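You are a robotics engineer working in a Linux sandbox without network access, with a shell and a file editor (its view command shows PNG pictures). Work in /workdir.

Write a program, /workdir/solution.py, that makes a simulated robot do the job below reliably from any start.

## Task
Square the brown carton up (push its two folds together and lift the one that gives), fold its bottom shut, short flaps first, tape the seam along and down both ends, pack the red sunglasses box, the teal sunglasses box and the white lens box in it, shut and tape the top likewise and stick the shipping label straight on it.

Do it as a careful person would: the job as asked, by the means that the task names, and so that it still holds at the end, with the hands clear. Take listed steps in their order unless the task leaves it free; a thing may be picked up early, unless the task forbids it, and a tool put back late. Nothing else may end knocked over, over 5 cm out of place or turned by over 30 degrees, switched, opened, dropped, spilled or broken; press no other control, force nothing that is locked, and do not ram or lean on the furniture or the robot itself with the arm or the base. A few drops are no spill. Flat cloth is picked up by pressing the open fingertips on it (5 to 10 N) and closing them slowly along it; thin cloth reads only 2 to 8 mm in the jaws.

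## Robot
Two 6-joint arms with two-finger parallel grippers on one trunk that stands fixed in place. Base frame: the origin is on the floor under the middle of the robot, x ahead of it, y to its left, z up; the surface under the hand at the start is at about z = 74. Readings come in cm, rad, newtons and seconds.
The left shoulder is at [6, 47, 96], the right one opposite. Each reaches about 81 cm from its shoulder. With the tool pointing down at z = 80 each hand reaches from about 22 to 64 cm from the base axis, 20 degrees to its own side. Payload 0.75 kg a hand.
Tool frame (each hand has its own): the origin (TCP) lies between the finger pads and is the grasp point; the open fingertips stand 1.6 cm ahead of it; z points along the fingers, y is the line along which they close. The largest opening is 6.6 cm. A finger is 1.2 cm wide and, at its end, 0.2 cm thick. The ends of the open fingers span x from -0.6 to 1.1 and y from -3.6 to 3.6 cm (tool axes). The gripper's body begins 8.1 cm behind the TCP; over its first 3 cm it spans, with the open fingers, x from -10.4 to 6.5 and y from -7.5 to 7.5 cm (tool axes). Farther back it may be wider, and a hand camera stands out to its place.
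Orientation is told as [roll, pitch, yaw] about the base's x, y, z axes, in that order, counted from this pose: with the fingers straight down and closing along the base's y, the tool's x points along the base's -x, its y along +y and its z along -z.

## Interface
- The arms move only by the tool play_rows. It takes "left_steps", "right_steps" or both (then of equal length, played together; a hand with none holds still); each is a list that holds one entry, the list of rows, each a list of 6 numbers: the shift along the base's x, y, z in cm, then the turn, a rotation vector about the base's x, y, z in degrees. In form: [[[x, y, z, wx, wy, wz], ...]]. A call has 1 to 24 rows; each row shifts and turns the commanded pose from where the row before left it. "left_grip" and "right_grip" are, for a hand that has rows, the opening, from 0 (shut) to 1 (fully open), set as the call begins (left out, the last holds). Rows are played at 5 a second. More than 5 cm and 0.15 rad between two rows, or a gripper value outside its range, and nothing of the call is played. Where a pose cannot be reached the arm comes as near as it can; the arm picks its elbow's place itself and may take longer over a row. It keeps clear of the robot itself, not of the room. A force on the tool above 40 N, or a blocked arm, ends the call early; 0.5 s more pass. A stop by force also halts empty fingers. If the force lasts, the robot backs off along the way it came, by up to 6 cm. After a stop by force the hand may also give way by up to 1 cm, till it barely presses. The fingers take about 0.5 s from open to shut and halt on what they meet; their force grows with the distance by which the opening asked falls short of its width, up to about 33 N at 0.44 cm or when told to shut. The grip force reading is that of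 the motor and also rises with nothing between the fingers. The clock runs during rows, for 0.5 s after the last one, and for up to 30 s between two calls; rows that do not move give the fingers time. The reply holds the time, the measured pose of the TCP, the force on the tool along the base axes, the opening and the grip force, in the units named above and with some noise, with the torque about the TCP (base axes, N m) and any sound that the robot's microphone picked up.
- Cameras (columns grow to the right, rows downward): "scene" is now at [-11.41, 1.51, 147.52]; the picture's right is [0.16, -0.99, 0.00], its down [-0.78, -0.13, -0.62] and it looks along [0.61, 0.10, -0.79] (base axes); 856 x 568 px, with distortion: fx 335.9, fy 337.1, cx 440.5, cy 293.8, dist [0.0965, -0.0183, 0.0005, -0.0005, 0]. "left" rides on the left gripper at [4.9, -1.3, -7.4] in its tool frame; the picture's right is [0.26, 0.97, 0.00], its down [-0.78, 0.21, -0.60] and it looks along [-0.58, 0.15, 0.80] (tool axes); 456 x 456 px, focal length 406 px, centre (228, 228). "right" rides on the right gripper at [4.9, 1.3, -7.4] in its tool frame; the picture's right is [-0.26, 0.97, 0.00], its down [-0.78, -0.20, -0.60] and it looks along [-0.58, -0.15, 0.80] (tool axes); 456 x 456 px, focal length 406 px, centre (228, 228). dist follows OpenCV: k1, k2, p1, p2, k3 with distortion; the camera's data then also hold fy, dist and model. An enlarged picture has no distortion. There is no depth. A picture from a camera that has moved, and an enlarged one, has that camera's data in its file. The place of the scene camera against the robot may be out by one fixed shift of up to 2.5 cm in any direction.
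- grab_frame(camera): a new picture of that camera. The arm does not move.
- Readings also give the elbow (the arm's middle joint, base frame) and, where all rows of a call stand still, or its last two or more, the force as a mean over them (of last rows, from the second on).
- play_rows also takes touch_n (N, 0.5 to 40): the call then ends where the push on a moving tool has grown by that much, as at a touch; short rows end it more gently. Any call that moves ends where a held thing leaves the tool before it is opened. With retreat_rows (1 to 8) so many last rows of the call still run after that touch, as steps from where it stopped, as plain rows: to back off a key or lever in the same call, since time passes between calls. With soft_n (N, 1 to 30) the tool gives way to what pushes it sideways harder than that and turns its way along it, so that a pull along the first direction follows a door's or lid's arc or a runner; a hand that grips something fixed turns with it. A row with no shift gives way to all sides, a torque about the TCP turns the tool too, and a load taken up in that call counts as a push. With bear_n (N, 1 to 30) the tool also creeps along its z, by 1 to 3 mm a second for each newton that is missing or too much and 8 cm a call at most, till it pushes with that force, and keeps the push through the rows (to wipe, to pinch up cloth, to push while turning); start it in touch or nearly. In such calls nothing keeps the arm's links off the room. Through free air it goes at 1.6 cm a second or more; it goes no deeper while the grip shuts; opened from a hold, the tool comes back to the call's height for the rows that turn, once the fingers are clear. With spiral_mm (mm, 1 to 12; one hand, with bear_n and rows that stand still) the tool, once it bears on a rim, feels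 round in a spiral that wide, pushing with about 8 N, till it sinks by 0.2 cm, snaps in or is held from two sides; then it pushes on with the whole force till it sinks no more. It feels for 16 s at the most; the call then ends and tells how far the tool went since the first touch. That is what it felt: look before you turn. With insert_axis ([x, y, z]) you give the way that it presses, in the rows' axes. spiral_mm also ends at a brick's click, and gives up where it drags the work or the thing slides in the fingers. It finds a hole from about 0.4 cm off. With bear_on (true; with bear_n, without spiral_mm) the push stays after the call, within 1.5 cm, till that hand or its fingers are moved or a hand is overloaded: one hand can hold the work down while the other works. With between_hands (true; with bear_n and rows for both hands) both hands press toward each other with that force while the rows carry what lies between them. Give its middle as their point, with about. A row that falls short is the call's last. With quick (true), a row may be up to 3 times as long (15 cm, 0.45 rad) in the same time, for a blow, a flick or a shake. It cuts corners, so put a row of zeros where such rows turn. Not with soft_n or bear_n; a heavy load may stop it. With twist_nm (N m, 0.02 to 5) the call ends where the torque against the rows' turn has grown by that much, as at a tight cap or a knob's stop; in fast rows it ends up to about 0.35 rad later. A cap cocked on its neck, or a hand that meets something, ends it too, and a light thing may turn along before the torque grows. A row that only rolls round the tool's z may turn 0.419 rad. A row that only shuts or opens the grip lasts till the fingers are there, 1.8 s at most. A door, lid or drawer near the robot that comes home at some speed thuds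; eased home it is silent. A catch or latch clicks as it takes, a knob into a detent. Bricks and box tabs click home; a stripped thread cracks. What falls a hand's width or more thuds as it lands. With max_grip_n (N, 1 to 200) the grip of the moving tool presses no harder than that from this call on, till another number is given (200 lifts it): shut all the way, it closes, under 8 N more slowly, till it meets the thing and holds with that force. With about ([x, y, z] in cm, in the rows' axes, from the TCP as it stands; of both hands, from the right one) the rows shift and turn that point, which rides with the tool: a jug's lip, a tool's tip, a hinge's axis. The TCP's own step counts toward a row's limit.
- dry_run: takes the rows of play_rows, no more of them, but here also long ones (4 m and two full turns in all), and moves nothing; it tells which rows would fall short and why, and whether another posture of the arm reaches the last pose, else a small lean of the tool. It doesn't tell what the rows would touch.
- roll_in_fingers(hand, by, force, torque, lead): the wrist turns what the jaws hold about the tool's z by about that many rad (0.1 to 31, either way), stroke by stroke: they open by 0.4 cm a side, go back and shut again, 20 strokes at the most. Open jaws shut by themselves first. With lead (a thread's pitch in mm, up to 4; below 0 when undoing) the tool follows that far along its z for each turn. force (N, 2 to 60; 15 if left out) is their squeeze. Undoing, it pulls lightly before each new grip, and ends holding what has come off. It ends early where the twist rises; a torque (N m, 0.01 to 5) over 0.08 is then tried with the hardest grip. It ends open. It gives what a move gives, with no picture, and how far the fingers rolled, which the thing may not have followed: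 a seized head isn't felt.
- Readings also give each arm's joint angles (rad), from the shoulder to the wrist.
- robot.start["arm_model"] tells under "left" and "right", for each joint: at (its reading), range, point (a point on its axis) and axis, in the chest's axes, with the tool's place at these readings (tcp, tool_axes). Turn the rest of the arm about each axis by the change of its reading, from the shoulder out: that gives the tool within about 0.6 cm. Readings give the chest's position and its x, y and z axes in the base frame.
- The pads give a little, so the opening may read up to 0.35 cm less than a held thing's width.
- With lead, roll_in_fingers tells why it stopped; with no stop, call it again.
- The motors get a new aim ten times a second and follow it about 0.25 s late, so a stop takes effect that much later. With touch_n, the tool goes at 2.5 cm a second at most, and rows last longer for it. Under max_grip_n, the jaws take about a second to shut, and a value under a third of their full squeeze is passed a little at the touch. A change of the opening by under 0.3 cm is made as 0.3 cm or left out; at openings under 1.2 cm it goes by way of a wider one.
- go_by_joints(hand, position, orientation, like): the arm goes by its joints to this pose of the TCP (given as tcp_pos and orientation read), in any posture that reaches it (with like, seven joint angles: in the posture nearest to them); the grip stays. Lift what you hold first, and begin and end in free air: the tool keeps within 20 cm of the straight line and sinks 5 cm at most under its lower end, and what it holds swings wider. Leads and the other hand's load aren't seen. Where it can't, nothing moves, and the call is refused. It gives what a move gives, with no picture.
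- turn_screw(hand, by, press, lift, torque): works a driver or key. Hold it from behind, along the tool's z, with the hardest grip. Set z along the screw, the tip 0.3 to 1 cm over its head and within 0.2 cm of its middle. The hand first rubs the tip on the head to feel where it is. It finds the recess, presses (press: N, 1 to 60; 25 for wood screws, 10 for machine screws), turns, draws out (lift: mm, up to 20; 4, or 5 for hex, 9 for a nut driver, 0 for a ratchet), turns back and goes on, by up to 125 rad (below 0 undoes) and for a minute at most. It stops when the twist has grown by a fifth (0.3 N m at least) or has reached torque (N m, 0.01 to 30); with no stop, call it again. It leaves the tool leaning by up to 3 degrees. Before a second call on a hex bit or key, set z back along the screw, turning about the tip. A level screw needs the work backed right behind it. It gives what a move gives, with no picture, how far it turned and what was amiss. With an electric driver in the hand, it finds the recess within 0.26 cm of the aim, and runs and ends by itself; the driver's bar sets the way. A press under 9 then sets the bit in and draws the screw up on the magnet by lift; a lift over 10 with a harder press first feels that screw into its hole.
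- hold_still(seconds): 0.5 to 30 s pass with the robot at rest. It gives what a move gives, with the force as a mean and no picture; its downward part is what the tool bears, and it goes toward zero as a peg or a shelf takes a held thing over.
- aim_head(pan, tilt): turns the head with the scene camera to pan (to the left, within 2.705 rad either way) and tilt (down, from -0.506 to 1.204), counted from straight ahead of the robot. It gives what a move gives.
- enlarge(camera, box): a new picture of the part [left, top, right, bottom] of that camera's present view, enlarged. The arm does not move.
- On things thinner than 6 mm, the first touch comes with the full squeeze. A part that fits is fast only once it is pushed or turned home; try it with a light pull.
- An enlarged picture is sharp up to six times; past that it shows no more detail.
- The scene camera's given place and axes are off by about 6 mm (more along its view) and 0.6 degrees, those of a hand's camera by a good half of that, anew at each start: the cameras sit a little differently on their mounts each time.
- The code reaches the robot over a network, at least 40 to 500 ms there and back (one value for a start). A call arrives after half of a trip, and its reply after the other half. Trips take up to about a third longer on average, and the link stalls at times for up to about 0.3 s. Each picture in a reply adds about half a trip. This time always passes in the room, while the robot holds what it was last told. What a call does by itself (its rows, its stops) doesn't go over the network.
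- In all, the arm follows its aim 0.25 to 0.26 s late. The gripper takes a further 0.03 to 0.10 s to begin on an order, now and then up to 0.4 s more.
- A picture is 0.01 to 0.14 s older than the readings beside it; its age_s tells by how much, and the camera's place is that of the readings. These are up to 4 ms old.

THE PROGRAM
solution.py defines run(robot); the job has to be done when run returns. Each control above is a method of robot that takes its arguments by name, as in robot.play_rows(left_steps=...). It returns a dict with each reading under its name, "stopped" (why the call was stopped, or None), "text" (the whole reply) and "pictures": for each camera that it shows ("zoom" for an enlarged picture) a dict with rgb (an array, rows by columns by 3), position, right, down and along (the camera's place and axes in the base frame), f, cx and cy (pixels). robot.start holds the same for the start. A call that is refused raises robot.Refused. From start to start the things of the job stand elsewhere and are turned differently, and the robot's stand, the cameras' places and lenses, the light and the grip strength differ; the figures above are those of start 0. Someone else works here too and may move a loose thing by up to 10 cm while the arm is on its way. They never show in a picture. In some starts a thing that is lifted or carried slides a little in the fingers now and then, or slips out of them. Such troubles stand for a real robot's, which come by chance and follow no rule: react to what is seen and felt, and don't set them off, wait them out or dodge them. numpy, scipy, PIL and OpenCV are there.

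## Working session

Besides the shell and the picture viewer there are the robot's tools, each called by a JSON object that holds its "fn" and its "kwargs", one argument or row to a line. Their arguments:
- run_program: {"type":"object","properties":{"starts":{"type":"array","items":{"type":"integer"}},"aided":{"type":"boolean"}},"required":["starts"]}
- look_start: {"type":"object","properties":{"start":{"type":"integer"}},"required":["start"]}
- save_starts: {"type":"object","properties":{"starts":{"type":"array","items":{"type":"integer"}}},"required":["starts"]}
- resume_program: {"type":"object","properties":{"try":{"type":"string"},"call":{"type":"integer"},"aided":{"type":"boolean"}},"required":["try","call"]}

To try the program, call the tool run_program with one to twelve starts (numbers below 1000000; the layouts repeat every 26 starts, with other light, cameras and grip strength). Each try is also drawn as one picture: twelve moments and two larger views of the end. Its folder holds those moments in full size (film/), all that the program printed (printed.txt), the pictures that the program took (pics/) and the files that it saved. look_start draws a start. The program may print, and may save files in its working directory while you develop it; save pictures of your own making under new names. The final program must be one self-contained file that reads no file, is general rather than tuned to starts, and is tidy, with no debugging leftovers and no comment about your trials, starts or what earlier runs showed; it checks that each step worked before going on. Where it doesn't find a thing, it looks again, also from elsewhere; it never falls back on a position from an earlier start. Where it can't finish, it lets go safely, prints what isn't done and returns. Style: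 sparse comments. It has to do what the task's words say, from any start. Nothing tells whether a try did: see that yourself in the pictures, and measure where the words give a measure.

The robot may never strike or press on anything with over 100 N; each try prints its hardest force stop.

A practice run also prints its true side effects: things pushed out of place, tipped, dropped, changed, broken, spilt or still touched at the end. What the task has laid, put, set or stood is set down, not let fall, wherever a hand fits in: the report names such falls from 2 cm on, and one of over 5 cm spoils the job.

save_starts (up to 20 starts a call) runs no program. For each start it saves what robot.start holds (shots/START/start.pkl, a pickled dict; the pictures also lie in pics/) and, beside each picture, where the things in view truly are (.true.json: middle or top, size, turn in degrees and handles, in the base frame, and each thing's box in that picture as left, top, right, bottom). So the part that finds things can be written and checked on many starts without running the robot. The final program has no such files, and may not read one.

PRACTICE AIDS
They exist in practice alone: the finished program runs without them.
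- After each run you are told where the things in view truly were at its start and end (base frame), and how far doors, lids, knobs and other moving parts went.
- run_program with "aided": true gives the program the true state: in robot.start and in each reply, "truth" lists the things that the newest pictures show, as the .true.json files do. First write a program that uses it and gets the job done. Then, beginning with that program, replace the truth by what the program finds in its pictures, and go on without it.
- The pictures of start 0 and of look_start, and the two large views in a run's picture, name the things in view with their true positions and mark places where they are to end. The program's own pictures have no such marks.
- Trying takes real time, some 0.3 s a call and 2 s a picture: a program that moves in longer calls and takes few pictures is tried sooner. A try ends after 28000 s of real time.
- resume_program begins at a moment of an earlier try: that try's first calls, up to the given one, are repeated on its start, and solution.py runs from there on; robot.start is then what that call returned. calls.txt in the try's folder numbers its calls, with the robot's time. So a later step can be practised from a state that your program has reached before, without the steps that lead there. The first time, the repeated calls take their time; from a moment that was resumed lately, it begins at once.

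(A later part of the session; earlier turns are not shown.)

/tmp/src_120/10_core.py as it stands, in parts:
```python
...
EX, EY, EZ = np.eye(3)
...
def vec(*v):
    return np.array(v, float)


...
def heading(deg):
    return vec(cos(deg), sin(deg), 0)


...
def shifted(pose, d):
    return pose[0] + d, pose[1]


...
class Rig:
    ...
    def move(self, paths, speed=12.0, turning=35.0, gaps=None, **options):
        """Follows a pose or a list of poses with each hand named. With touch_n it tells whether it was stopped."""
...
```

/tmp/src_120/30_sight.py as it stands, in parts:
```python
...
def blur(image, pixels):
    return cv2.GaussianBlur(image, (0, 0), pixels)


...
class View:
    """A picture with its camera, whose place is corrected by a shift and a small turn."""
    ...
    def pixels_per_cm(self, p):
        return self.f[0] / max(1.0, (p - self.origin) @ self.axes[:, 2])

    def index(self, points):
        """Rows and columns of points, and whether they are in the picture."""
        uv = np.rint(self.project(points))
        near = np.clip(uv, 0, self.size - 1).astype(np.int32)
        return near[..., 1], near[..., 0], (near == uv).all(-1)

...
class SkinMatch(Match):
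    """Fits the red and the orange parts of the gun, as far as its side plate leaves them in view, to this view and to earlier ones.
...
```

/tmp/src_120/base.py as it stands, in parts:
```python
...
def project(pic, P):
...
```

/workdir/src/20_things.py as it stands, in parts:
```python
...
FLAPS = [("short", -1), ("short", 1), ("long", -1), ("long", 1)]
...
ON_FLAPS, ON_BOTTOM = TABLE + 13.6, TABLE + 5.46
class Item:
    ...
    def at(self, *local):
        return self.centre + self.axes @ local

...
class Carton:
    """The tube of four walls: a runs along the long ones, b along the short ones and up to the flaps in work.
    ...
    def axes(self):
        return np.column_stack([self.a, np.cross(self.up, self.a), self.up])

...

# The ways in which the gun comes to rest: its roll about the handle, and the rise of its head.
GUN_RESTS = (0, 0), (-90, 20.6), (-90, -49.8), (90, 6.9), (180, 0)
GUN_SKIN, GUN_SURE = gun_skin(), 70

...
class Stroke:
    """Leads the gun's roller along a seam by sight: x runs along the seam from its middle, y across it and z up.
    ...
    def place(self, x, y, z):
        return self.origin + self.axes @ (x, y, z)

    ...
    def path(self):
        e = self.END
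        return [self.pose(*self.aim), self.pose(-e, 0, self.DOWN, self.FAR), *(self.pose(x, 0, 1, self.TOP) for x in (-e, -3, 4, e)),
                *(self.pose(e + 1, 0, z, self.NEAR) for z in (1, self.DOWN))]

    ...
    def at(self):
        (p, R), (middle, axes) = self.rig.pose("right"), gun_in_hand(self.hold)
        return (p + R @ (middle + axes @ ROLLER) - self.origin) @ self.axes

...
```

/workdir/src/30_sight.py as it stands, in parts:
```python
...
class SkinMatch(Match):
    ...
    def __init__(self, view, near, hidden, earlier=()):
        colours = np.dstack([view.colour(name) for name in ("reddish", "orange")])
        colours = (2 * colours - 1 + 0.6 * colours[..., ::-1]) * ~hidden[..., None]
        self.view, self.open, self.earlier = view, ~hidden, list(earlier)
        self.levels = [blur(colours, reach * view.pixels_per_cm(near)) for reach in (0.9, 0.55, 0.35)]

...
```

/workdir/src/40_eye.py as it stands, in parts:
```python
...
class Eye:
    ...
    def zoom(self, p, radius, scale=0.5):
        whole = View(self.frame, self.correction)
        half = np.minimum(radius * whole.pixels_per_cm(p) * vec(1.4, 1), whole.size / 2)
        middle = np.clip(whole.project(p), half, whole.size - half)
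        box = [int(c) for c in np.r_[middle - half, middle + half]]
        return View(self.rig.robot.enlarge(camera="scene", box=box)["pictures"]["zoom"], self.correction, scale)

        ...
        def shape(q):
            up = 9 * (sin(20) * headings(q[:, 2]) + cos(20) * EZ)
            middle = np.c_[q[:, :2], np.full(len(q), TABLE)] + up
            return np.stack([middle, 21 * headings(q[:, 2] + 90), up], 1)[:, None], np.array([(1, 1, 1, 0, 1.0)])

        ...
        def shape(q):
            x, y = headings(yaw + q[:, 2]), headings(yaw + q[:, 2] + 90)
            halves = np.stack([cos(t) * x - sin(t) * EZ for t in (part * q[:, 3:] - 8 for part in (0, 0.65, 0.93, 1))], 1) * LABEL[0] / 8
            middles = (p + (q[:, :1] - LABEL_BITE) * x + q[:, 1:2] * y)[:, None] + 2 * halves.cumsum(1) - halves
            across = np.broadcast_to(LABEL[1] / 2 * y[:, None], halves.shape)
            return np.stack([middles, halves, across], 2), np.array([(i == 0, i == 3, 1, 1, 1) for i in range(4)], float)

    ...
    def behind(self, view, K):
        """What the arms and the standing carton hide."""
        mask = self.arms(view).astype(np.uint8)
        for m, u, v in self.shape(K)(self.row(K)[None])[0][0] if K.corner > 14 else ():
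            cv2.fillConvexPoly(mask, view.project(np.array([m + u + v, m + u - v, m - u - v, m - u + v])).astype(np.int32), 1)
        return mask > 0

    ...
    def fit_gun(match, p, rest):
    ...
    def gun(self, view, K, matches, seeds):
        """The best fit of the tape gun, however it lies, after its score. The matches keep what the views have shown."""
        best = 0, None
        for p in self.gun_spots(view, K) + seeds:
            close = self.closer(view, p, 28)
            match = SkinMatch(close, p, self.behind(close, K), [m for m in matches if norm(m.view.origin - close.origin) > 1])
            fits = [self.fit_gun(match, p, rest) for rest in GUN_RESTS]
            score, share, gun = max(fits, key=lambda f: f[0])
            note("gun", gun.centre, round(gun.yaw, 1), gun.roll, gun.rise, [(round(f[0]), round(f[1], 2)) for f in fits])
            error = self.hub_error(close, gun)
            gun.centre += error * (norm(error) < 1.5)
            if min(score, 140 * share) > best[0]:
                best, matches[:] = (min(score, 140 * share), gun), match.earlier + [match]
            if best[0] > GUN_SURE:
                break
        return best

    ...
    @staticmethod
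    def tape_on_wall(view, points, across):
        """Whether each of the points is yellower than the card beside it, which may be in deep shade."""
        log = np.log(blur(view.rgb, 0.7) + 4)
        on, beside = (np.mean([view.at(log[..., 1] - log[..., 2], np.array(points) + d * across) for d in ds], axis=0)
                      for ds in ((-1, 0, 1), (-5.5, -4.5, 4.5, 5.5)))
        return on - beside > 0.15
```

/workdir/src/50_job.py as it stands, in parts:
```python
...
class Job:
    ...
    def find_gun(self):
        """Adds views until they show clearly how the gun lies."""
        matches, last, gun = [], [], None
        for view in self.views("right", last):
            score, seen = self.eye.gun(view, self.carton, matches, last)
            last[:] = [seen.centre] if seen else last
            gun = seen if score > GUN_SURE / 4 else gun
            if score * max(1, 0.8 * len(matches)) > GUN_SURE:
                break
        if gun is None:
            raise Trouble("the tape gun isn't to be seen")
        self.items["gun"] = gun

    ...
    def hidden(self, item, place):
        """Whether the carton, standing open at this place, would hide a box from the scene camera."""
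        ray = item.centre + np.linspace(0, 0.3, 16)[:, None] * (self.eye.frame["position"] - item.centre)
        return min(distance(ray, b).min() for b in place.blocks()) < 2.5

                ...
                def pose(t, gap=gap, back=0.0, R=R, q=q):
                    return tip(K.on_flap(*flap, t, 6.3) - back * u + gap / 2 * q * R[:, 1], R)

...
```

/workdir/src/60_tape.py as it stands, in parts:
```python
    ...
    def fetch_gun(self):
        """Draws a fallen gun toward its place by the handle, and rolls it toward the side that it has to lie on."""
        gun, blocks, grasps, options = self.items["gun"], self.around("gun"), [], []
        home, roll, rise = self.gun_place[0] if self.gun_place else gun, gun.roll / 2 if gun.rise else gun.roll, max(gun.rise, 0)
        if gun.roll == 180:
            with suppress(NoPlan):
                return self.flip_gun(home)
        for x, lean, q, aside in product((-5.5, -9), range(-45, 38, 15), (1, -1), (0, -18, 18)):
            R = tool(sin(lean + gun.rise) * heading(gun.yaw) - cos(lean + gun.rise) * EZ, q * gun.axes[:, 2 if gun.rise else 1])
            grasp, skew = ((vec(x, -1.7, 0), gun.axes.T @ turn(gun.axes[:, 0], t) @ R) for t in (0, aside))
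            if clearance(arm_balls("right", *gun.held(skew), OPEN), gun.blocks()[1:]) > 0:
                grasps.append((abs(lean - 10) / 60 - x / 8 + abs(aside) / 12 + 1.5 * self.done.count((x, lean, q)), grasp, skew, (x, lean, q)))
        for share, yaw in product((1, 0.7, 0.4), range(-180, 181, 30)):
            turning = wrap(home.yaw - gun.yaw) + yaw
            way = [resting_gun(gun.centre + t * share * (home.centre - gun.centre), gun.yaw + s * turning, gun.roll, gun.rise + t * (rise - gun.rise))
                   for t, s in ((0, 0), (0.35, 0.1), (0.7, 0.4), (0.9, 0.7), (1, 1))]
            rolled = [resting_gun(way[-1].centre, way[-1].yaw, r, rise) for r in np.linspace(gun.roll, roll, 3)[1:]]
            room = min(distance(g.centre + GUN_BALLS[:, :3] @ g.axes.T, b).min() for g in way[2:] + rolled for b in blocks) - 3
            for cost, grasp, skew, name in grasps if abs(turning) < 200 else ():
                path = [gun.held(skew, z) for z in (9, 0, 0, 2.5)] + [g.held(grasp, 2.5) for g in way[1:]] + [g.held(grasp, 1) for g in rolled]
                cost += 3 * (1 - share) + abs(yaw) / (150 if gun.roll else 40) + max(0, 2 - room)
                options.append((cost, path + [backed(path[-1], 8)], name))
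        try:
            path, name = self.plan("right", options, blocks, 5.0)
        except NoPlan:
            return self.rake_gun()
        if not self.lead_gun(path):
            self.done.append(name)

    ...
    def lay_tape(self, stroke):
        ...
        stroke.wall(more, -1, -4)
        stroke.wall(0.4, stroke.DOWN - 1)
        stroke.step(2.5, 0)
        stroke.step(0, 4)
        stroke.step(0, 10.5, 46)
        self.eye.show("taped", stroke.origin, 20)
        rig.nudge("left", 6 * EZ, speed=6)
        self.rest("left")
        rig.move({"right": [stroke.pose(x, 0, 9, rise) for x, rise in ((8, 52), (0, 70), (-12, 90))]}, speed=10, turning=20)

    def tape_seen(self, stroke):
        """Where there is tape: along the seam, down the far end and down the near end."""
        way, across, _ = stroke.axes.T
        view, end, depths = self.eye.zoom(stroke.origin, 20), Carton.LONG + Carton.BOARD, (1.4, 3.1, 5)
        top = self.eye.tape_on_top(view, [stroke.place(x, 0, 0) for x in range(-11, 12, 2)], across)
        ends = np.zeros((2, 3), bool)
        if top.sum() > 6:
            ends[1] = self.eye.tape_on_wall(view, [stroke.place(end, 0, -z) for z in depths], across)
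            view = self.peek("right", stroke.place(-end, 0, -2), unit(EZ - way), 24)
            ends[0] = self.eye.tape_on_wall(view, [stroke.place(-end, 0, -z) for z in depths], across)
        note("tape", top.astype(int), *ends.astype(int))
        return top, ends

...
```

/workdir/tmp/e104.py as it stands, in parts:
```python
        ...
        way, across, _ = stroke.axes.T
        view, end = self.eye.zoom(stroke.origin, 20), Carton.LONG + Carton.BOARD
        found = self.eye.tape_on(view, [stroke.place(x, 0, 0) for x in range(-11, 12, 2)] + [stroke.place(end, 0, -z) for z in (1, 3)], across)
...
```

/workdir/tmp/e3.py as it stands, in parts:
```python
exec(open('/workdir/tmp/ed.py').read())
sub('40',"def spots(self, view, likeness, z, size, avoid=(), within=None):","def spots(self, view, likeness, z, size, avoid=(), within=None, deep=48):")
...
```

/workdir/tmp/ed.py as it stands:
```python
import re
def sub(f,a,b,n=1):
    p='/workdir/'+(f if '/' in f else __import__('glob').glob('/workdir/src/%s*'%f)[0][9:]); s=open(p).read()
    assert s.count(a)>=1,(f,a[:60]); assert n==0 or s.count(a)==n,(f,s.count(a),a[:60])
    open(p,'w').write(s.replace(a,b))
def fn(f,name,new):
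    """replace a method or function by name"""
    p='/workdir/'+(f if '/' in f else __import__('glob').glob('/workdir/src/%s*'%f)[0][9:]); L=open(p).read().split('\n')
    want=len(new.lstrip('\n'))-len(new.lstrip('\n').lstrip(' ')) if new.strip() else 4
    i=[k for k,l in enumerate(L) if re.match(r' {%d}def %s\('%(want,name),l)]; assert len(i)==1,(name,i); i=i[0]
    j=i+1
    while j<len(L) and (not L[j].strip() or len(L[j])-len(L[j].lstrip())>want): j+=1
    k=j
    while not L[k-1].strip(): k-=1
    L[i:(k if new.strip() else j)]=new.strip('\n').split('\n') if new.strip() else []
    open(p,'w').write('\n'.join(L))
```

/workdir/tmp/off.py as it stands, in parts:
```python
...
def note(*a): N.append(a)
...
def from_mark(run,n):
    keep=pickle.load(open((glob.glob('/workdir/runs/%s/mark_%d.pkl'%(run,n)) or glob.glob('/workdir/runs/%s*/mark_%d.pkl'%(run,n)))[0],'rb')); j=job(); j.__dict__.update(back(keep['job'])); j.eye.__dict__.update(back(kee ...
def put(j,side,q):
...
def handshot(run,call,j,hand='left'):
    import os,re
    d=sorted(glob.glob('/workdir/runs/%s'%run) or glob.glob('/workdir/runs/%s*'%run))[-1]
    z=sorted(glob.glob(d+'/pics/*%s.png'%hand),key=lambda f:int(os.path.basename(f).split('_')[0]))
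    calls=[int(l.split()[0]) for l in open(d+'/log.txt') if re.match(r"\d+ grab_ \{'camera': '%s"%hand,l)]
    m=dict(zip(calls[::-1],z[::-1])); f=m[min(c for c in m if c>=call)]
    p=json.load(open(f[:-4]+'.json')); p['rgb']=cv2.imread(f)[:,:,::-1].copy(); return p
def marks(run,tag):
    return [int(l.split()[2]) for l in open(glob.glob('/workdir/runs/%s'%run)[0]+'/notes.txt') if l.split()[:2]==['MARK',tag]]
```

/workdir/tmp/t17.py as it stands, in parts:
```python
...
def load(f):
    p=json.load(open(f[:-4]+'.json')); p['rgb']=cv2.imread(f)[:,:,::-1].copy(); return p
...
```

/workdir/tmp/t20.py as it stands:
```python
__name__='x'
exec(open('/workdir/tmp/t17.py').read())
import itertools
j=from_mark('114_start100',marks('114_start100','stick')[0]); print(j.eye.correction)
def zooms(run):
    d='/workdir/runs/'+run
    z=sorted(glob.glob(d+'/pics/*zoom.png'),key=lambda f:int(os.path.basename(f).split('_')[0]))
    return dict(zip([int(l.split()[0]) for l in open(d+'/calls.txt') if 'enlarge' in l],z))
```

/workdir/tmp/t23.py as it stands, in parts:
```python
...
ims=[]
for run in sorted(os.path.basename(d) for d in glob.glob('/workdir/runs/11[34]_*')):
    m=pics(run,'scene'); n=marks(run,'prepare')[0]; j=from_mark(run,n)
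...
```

View /workdir/tmp/m.png

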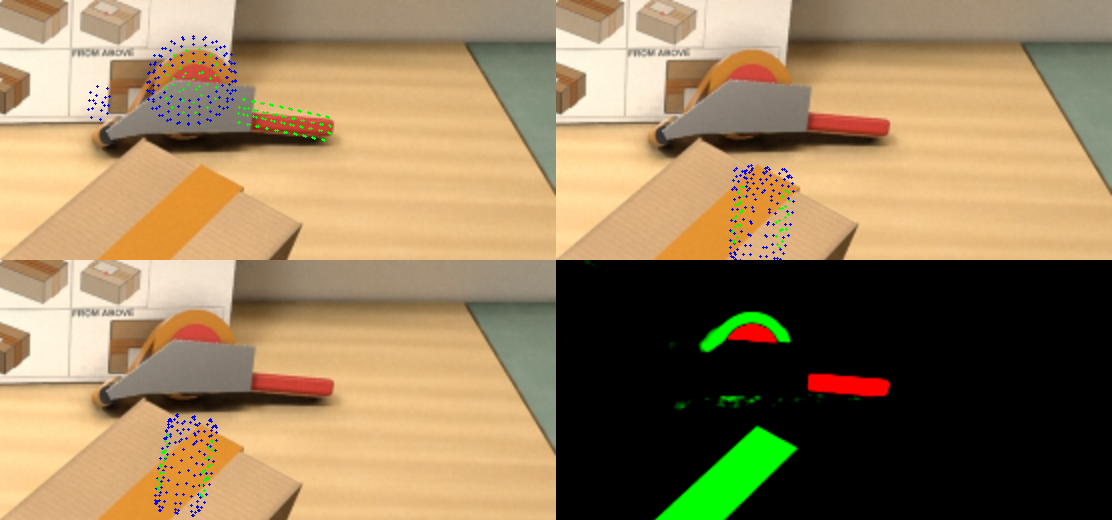

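```bash
cd /workdir && cat > tmp/e4.py <<'E'
exec(open('/workdir/tmp/ed.py').read())
sub('20','''# The ways in which the gun comes to rest: its roll about the handle, and the rise of its head.
GUN_RESTS = (0, 0), (-90, 20.6), (-90, -49.8), (90, 6.9), (180, 0)
''','''# The ways in which the gun comes to rest, by itself or against something: its roll about the handle, and the rise of its head.
GUN_RESTS = (0, 0), (-90, 20.6), (-90, -49.8), (90, 6.9), (180, 0)
GUN_LEANS = (50, 5), (130, 5), (-50, 15), (-130, 15)
''')
sub('30',"self.levels = [blur(colours, reach * view.pixels_per_cm(near)) for reach in (0.9, 0.55, 0.35)]",
 "self.levels = [blur(colours + grace * ~hidden[..., None], reach * view.pixels_per_cm(near)) for reach, grace in ((0.9, 0.6), (0.55, 0.3), (0.35, 0))]")
sub('40','''            fits = [self.fit_gun(match, p, rest) for rest in GUN_RESTS]
''','''            fits = [self.fit_gun(match, p, rest) for rest in GUN_RESTS]
            if max(f[0] for f in fits) < GUN_SURE / 2:
                fits += [(0.8 * score, share, gun) for score, share, gun in (self.fit_gun(match, p, lean) for lean in GUN_LEANS)]
''')
sub('60',"gun.roll / 2 if gun.rise else gun.roll, max(gun.rise, 0)","gun.roll - 45 * np.sign(gun.roll) * bool(gun.rise), max(gun.rise, 0)")
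sub('60',"q * gun.axes[:, 2 if gun.rise else 1])","q * heading(gun.yaw + 90))")
sub('60',"(1, -1), (0, -18, 18)):","(1, -1), (0, -18, 18, -34, 34)):")
E
python3 tmp/e4.py; python3 tmp/t25.py
```

```text
[ 0.5 -0.1  0.5 -0.1 -0.1  0.4]
109 28.25 45.25 ('leaflet', array([ 77.1, -13.5,  -1.2]), 110.14250325008743, 0.7953281405431697)
[ 40.  -15.7  87.6] 136.8399792539952
[array([ 23.8, -36.8,  78. ]), array([23.8,  1.2, 78. ]), array([ 82.2, -29.2,  80. ]), array([ 71.8, -36.8,  80. ])]
1.8372668840582627
('gun', array([ 39.7, -15.8,  76.9]), -115.5, 0, 0, [(-7, -0.37), (-50, -0.62), (-51, -0.61), (-78, -0.67), (-49, -0.62), (-66, -0.65), (-41, -0.57), (-43, -0.68), (-32, -0.62)])
('gun', array([41.7, -8.6, 76.9]), -178.6, 180, 0, [(-4, -0.2), (0, 0.0), (0, 0.0), (-6, -0.25), (0, 0.02), (-4, -0.22), (-2, -0.13), (0, 0.0), (0, 0.0)])
('gun', array([ 76.1, -30.9,  79. ]), 90.3, 130, 5, [(-76, -0.47), (-35, -0.36), (-47, -0.56), (-28, -0.23), (-31, -0.26), (-43, -0.41), (2, 0.03), (-44, -0.41), (-23, -0.31)])
('gun', array([ 76.1, -30.9,  79. ]), 90.2, 130, 5, [(-23, -0.34), (-35, -0.37), (0, 0.0), (-30, -0.25), (-5, -0.13), (-18, -0.31), (1, 0.01), (-14, -0.32), (-8, -0.18)])
Planned()
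[('plan', 'right', 0.44)] 3.320530652999878
116 24.25 30.0 ('leaflet', array([ 71.6, -19.1,  -0.7]), 96.1538514971594, 0.729093059854402)
[ 36.8 -13.3  87.6] 153.94288732541477
[array([ 69.2, -10.5,  78. ]), array([ 68.2, -24. ,  78. ])]
54.523050983800786
('gun', array([ 67.8, -23. ,  76.9]), 96.0, 0, 0, [(55, 0.5), (11, 0.1), (12, 0.25), (11, 0.13), (23, 0.34)])
('gun', array([ 67.8, -23. ,  76.9]), 96.0, 0, 0, [(54, 0.5), (8, 0.06), (10, 0.21), (6, 0.06), (23, 0.35)])
LEAD
  (array([ 70. , -28.3,  85.9]), array([ 0.5,  0.3, -0.8]))
  (array([ 70. , -28.3,  76.9]), array([ 0.5,  0.3, -0.8]))
  (array([ 70. , -28.3,  76.9]), array([ 0.5,  0.3, -0.8]))
  (array([ 70. , -28.3,  79.4]), array([ 0.5,  0.3, -0.8]))
  (array([ 64.3, -41.9,  79.4]), array([ 0. ,  0.3, -1. ]))
  (array([ 56.9, -55.5,  79.4]), array([ 0.1,  0.2, -1. ]))
  (array([ 51.8, -62.3,  79.4]), array([ 0.2,  0.2, -1. ]))
  (array([ 48.6, -64.5,  79.4]), array([ 0.2,  0.1, -1. ]))
  (array([ 48.6, -64.5,  77.9]), array([ 0.2,  0.1, -1. ]))
  (array([ 48.6, -64.5,  77.9]), array([ 0.2,  0.1, -1. ]))
  (array([ 46.7, -65.1,  85.6]), array([ 0.2,  0.1, -1. ]))
[('plan', 'right', 1.02)] 1.847825527191162
```

```bash
cd /workdir && cat > tmp/t26.py <<'E'
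exec(open('/workdir/tmp/t20.py').read())
j=job(28.25,45.25); j.eye.arms=lambda v:np.zeros(v.rgb.shape[:2],bool); K=Carton(vec(40,-15.7,ON_FLAPS),heading(136.8),EZ,90,dict.fromkeys(FLAPS,90.))
v=View(load('runs/120_start109/pics/648_zoom.png'),scale=0.5)
ims=[]; p=vec(78,-29.2,80); m=SkinMatch(v,p,j.eye.behind(v,K))
for r in ((130,5),(120,0),(110,-3),(130,-3),(120,-8),(140,-3)):
    f=j.eye.fit_gun(m,p,r); print(r,round(f[0]),round(f[1],2),f[2].centre,round(f[2].yaw))
    g=f[2]; im=cv2.resize(v.rgb.astype(np.uint8),None,fx=4,fy=4,interpolation=cv2.INTER_CUBIC)
    way=(v.origin-g.centre)@g.axes; cr=GUN_SKIN[:,:2]+(-2.8-GUN_SKIN[:,2:3])/min(way[2],-1e-3)*way[:2]; ok=(cr@m.PLATE_EDGES[:,:2].T>m.PLATE_EDGES[:,2]).any(1)&(GUN_SKIN[:,3:6]@way>0)
    for s in GUN_SKIN[ok]: cv2.circle(im,tuple((4*v.project(g.at(*s[:3]))+1.5).astype(int).tolist()),2,(0,0,255) if s[6] else (0,255,0),-1)
    ims.append(im[50:350,760:1300,::-1])
cv2.imwrite('tmp/m.png',np.vstack([np.hstack(ims[:3]),np.hstack(ims[3:])]))
E
python3 tmp/t26.py | tail -6
```

```text
(130, 5) 19 0.21 [ 76.4 -31.1  79. ] 90
(120, 0) 11 0.13 [ 74.6 -30.8  80.5] 83
(110, -3) -2 -0.02 [ 73.8 -30.6  81.4] 79
(130, -3) 15 0.19 [ 73.6 -30.7  81. ] 81
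(120, -8) 7 0.08 [ 71.7 -30.3  82.5] 75
(140, -3) 11 0.13 [ 74.  -30.7  80.5] 81
```

View /workdir/tmp/m.png

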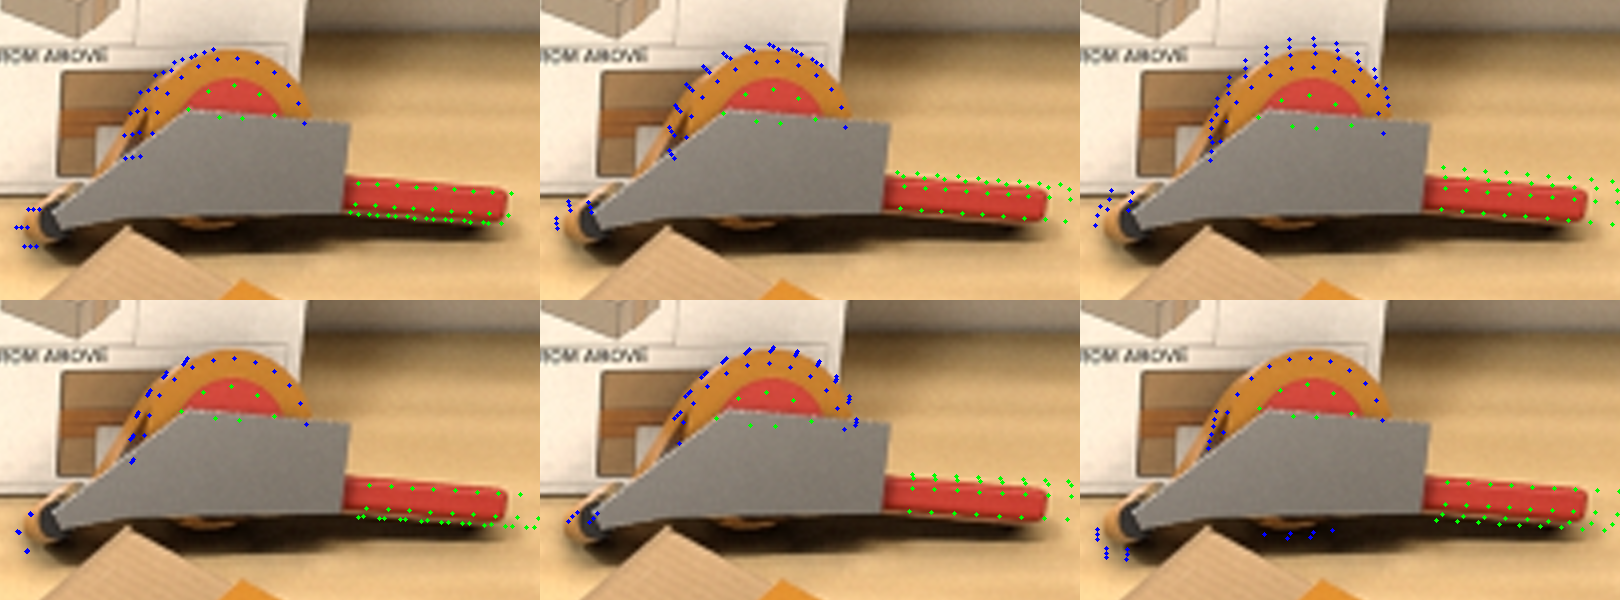

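```bash
cd /workdir && grep -n "def first_of" -A10 src/*.py | cut -d- -f3- | head -12; grep -n "label_place\|tape_on_wall" src/*.py | cut -c1-120; sed -n '/def label_on(/,/^    def [a-km-z]/p' src/40_eye.py | head -14; cat > tmp/e5.py <<'E'
exec(open('/workdir/tmp/ed.py').read())
sub('40',"fits += [(0.8 * score, share, gun) for score, share, gun in (self.fit_gun(match, p, lean) for lean in GUN_LEANS)]","fits += [(0.9 * score, share, gun) for score, share, gun in (self.fit_gun(match, p, lean) for lean in GUN_LEANS)]")
sub('50',"score > GUN_SURE / 4","score > GUN_SURE / 6")
sub('60',"(0, -18, 18, -34, 34)","(0, -18, 18, -34, 34, -48, 48)")
sub('60','''        rig.move({"right": [stroke.pose(x, 0, 9, rise) for x, rise in ((8, 52), (0, 70), (-12, 90))]}, speed=10, turning=20)''',
'''        away = [shifted(stroke.pose(x, 0, 9, rise), -aside * EY) for x, rise, aside in ((8, 52, 0), (0, 70, 0), (-7, 90, 14))]
        rig.move({"right": away}, speed=10, turning=20)''')
fn('40','tape_on_wall','''    def tape_on_wall(view, rim, across):
        """Whether the wall is yellower under this point of its rim than beside it, at three depths. The rim's shade tells where it truly is."""
        log = np.log(blur(view.rgb, 0.7) + 4)
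        wall = rim + np.arange(-7.5, 7.6, 0.5)[:, None] * across + np.arange(3, -9, -0.25)[:, None, None] * EZ
        light, yellow = view.at(log[..., 1], wall), view.at(log[..., 1] - log[..., 2], wall)
        top = 1 + int(np.argmax((light[:22] - light[2:24])[:, 5:-5].mean(1)))
        rows = yellow[top + np.array([6, 12, 19])]
        stripes = [rows[:, i - 2:i + 3].mean(1) - rows[:, i + np.array([-11, -9, 9, 11])].mean(1) for i in range(11, 20)]
        note("wall", top, max(stripes, key=sum))
        return max(stripes, key=sum) > 0.15
''')
sub('60',"view, end, depths = self.eye.zoom(stroke.origin, 20), Carton.LONG + Carton.BOARD, (1.4, 3.1, 5)","view, end = self.eye.zoom(stroke.origin, 20), Carton.LONG + Carton.BOARD")
sub('60',"[stroke.place(end, 0, -z) for z in depths]","stroke.place(end, 0, 0)")
sub('60',"[stroke.place(-end, 0, -z) for z in depths]","stroke.place(-end, 0, 0)")
E
python3 tmp/e5.py; cat > tmp/t27.py <<'E'
exec(open('/workdir/tmp/t20.py').read())
np.set_printoptions(precision=2)
ims=[];cnt=0;tops=[]
for run in sorted(os.path.basename(d) for d in glob.glob('/workdir/runs/11[34]_*')):
    L=[l for l in open('runs/'+run+'/notes.txt') if l.split()[0] in('MARK','tape')]
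    for a,b,c in zip(L,L[1:],L[2:]):
        if b.split()[0]!='tape' or b.split(']')[0].count('1')<=6: continue
        n,n2=int(a.split()[2]),int(c.split()[2]); j=from_mark(run,n2); K=j.seen[0]; s=Stroke(j.eye,K)
        j.rig.offsets=pickle.load(open('runs/%s/mark_%d.pkl'%(run,n2),'rb'))['offsets']
        old=[[int(x) for x in re.findall(r'\d',t)] for t in b.split(']')[1:3]]
        z=zooms(run); cs=[k for k in z if k>n]; v=View(load(z[cs[1]]),j.eye.correction,0.5)
        h=View(handshot(run,n,j,'right'),scale=0.7)
        for view,e,o in ((h,-12.36,old[0]),(v,12.36,old[1])):
            new=j.eye.tape_on_wall(view,s.place(e,0,0),s.axes[:,1]).astype(int).tolist(); cnt+=1; tops.append(N[-1][1])
            if new!=o:
                print(run,n,e,o,new,N[-1])
                wall=s.place(e,0,0)+np.arange(-7.5,7.6,0.08)[:,None]*s.axes[:,1]+np.arange(3,-9,-0.08)[:,None,None]*EZ; r,cc,_=view.index(wall); im=view.rgb[r,cc].astype(np.uint8)[:,:,::-1].copy()
                for d in (0,6,12,19): cv2.line(im,(0,int((N[-1][1]+d)*3.125)),(14,int((N[-1][1]+d)*3.125)),(0,255,0))
                ims.append(im)
print(cnt,tops[::2],tops[1::2])
if ims: ims+=[0*ims[0]]*(-len(ims)%7); cv2.imwrite('tmp/m.png',np.vstack([np.hstack(ims[i:i+7]) for i in range(0,len(ims),7)]))
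E
python3 tmp/t27.py
```

```text
src/10_core.py:38:def first_of(action, choices):
    """Does an action with the first of the choices for which there is a plan."""
    for choice in choices[:-1]:
        with suppress(NoPlan):
            return action(*choice)
    return action(*choices[-1])


# ---------------------------------------------------------------- geometry

def vec(*v):
src/40_eye.py:357:    def tape_on_wall(view, points, across):
src/60_tape.py:207:            ends[1] = self.eye.tape_on_wall(view, [stroke.place(end, 0, -z) for z in depths], across)
src/60_tape.py:209:            ends[0] = self.eye.tape_on_wall(view, [stroke.place(-end, 0, -z) for z in depths], across
src/70_label.py:4:    def label_place(self):
src/70_label.py:20:        rig, goal = self.rig, self.label_place()
src/70_label.py:68:        rig, goal, free = self.rig, self.label_place(), LABEL[0] - bite[0]
    def label_on(self, K):
        view = self.scene()
        spots = self.spots(view, view.colour("white"), K.top[2], 8, within=block(K.top, K.axes, (26, 19, 2)))
        return self.sheet(view, spots[0], K.yaw) if spots else None

    @staticmethod
    def hub_error(view, gun):
[ 0.5 -0.1  0.5 -0.1 -0.1  0.4]
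113_start90 702 12.36 [1, 1, 0] [1, 1, 1] ('wall', 6, array([0.59, 0.53, 0.46], dtype=float32))
113_start90 731 12.36 [1, 1, 0] [1, 1, 1] ('wall', 5, array([0.58, 0.54, 0.52], dtype=float32))
114_start104 819 -12.36 [0, 1, 0] [1, 1, 0] ('wall', 11, array([ 0.21,  0.61, -0.02], dtype=float32))
114_start106 1180 -12.36 [0, 0, 1] [0, 1, 1] ('wall', 11, array([-0.  ,  0.54,  0.5 ], dtype=float32))
114_start106 1321 -12.36 [0, 0, 1] [0, 1, 1] ('wall', 12, array([-0.01,  0.57,  0.53], dtype=float32))
114_start106 1466 -12.36 [0, 0, 1] [0, 1, 1] ('wall', 12, array([0.  , 0.56, 0.49], dtype=float32))
114_start106 1613 -12.36 [0, 0, 1] [0, 1, 1] ('wall', 12, array([-0.01,  0.55,  0.49], dtype=float32))
114_start106 1754 -12.36 [0, 0, 1] [0, 1, 1] ('wall', 12, array([0.01, 0.54, 0.49], dtype=float32))
114_start106 1897 -12.36 [0, 0, 1] [0, 1, 1] ('wall', 11, array([0.09, 0.47, 0.48], dtype=float32))
138 [12, 16, 8, 9, 11, 13, 14, 6, 8, 7, 9, 14, 14, 13, 5, 9, 16, 19, 19, 22, 14, 18, 5, 7, 11, 11, 9, 10, 11, 13, 7, 11, 11, 11, 11, 10, 10, 10, 10, 10, 10, 10, 10, 10, 9, 9, 12, 15, 14, 15, 11, 11, 12, 12, 12, 12, 11, 14, 16, 18, 13, 14, 15, 16, 18, 11, 14, 9, 13] [6, 4, 12, 11, 6, 11, 11, 7, 6, 7, 5, 6, 5, 7, 12, 5, 9, 11, 12, 4, 13, 5, 6, 11, 11, 10, 12, 12, 12, 11, 11, 12, 12, 12, 12, 11, 10, 10, 11, 5, 11, 11, 11, 11, 5, 10, 11, 11, 10, 6, 11, 10, 10, 10, 11, 11, 11, 10, 11, 11, 6, 12, 10, 11, 11, 7, 5, 11, 5]
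```

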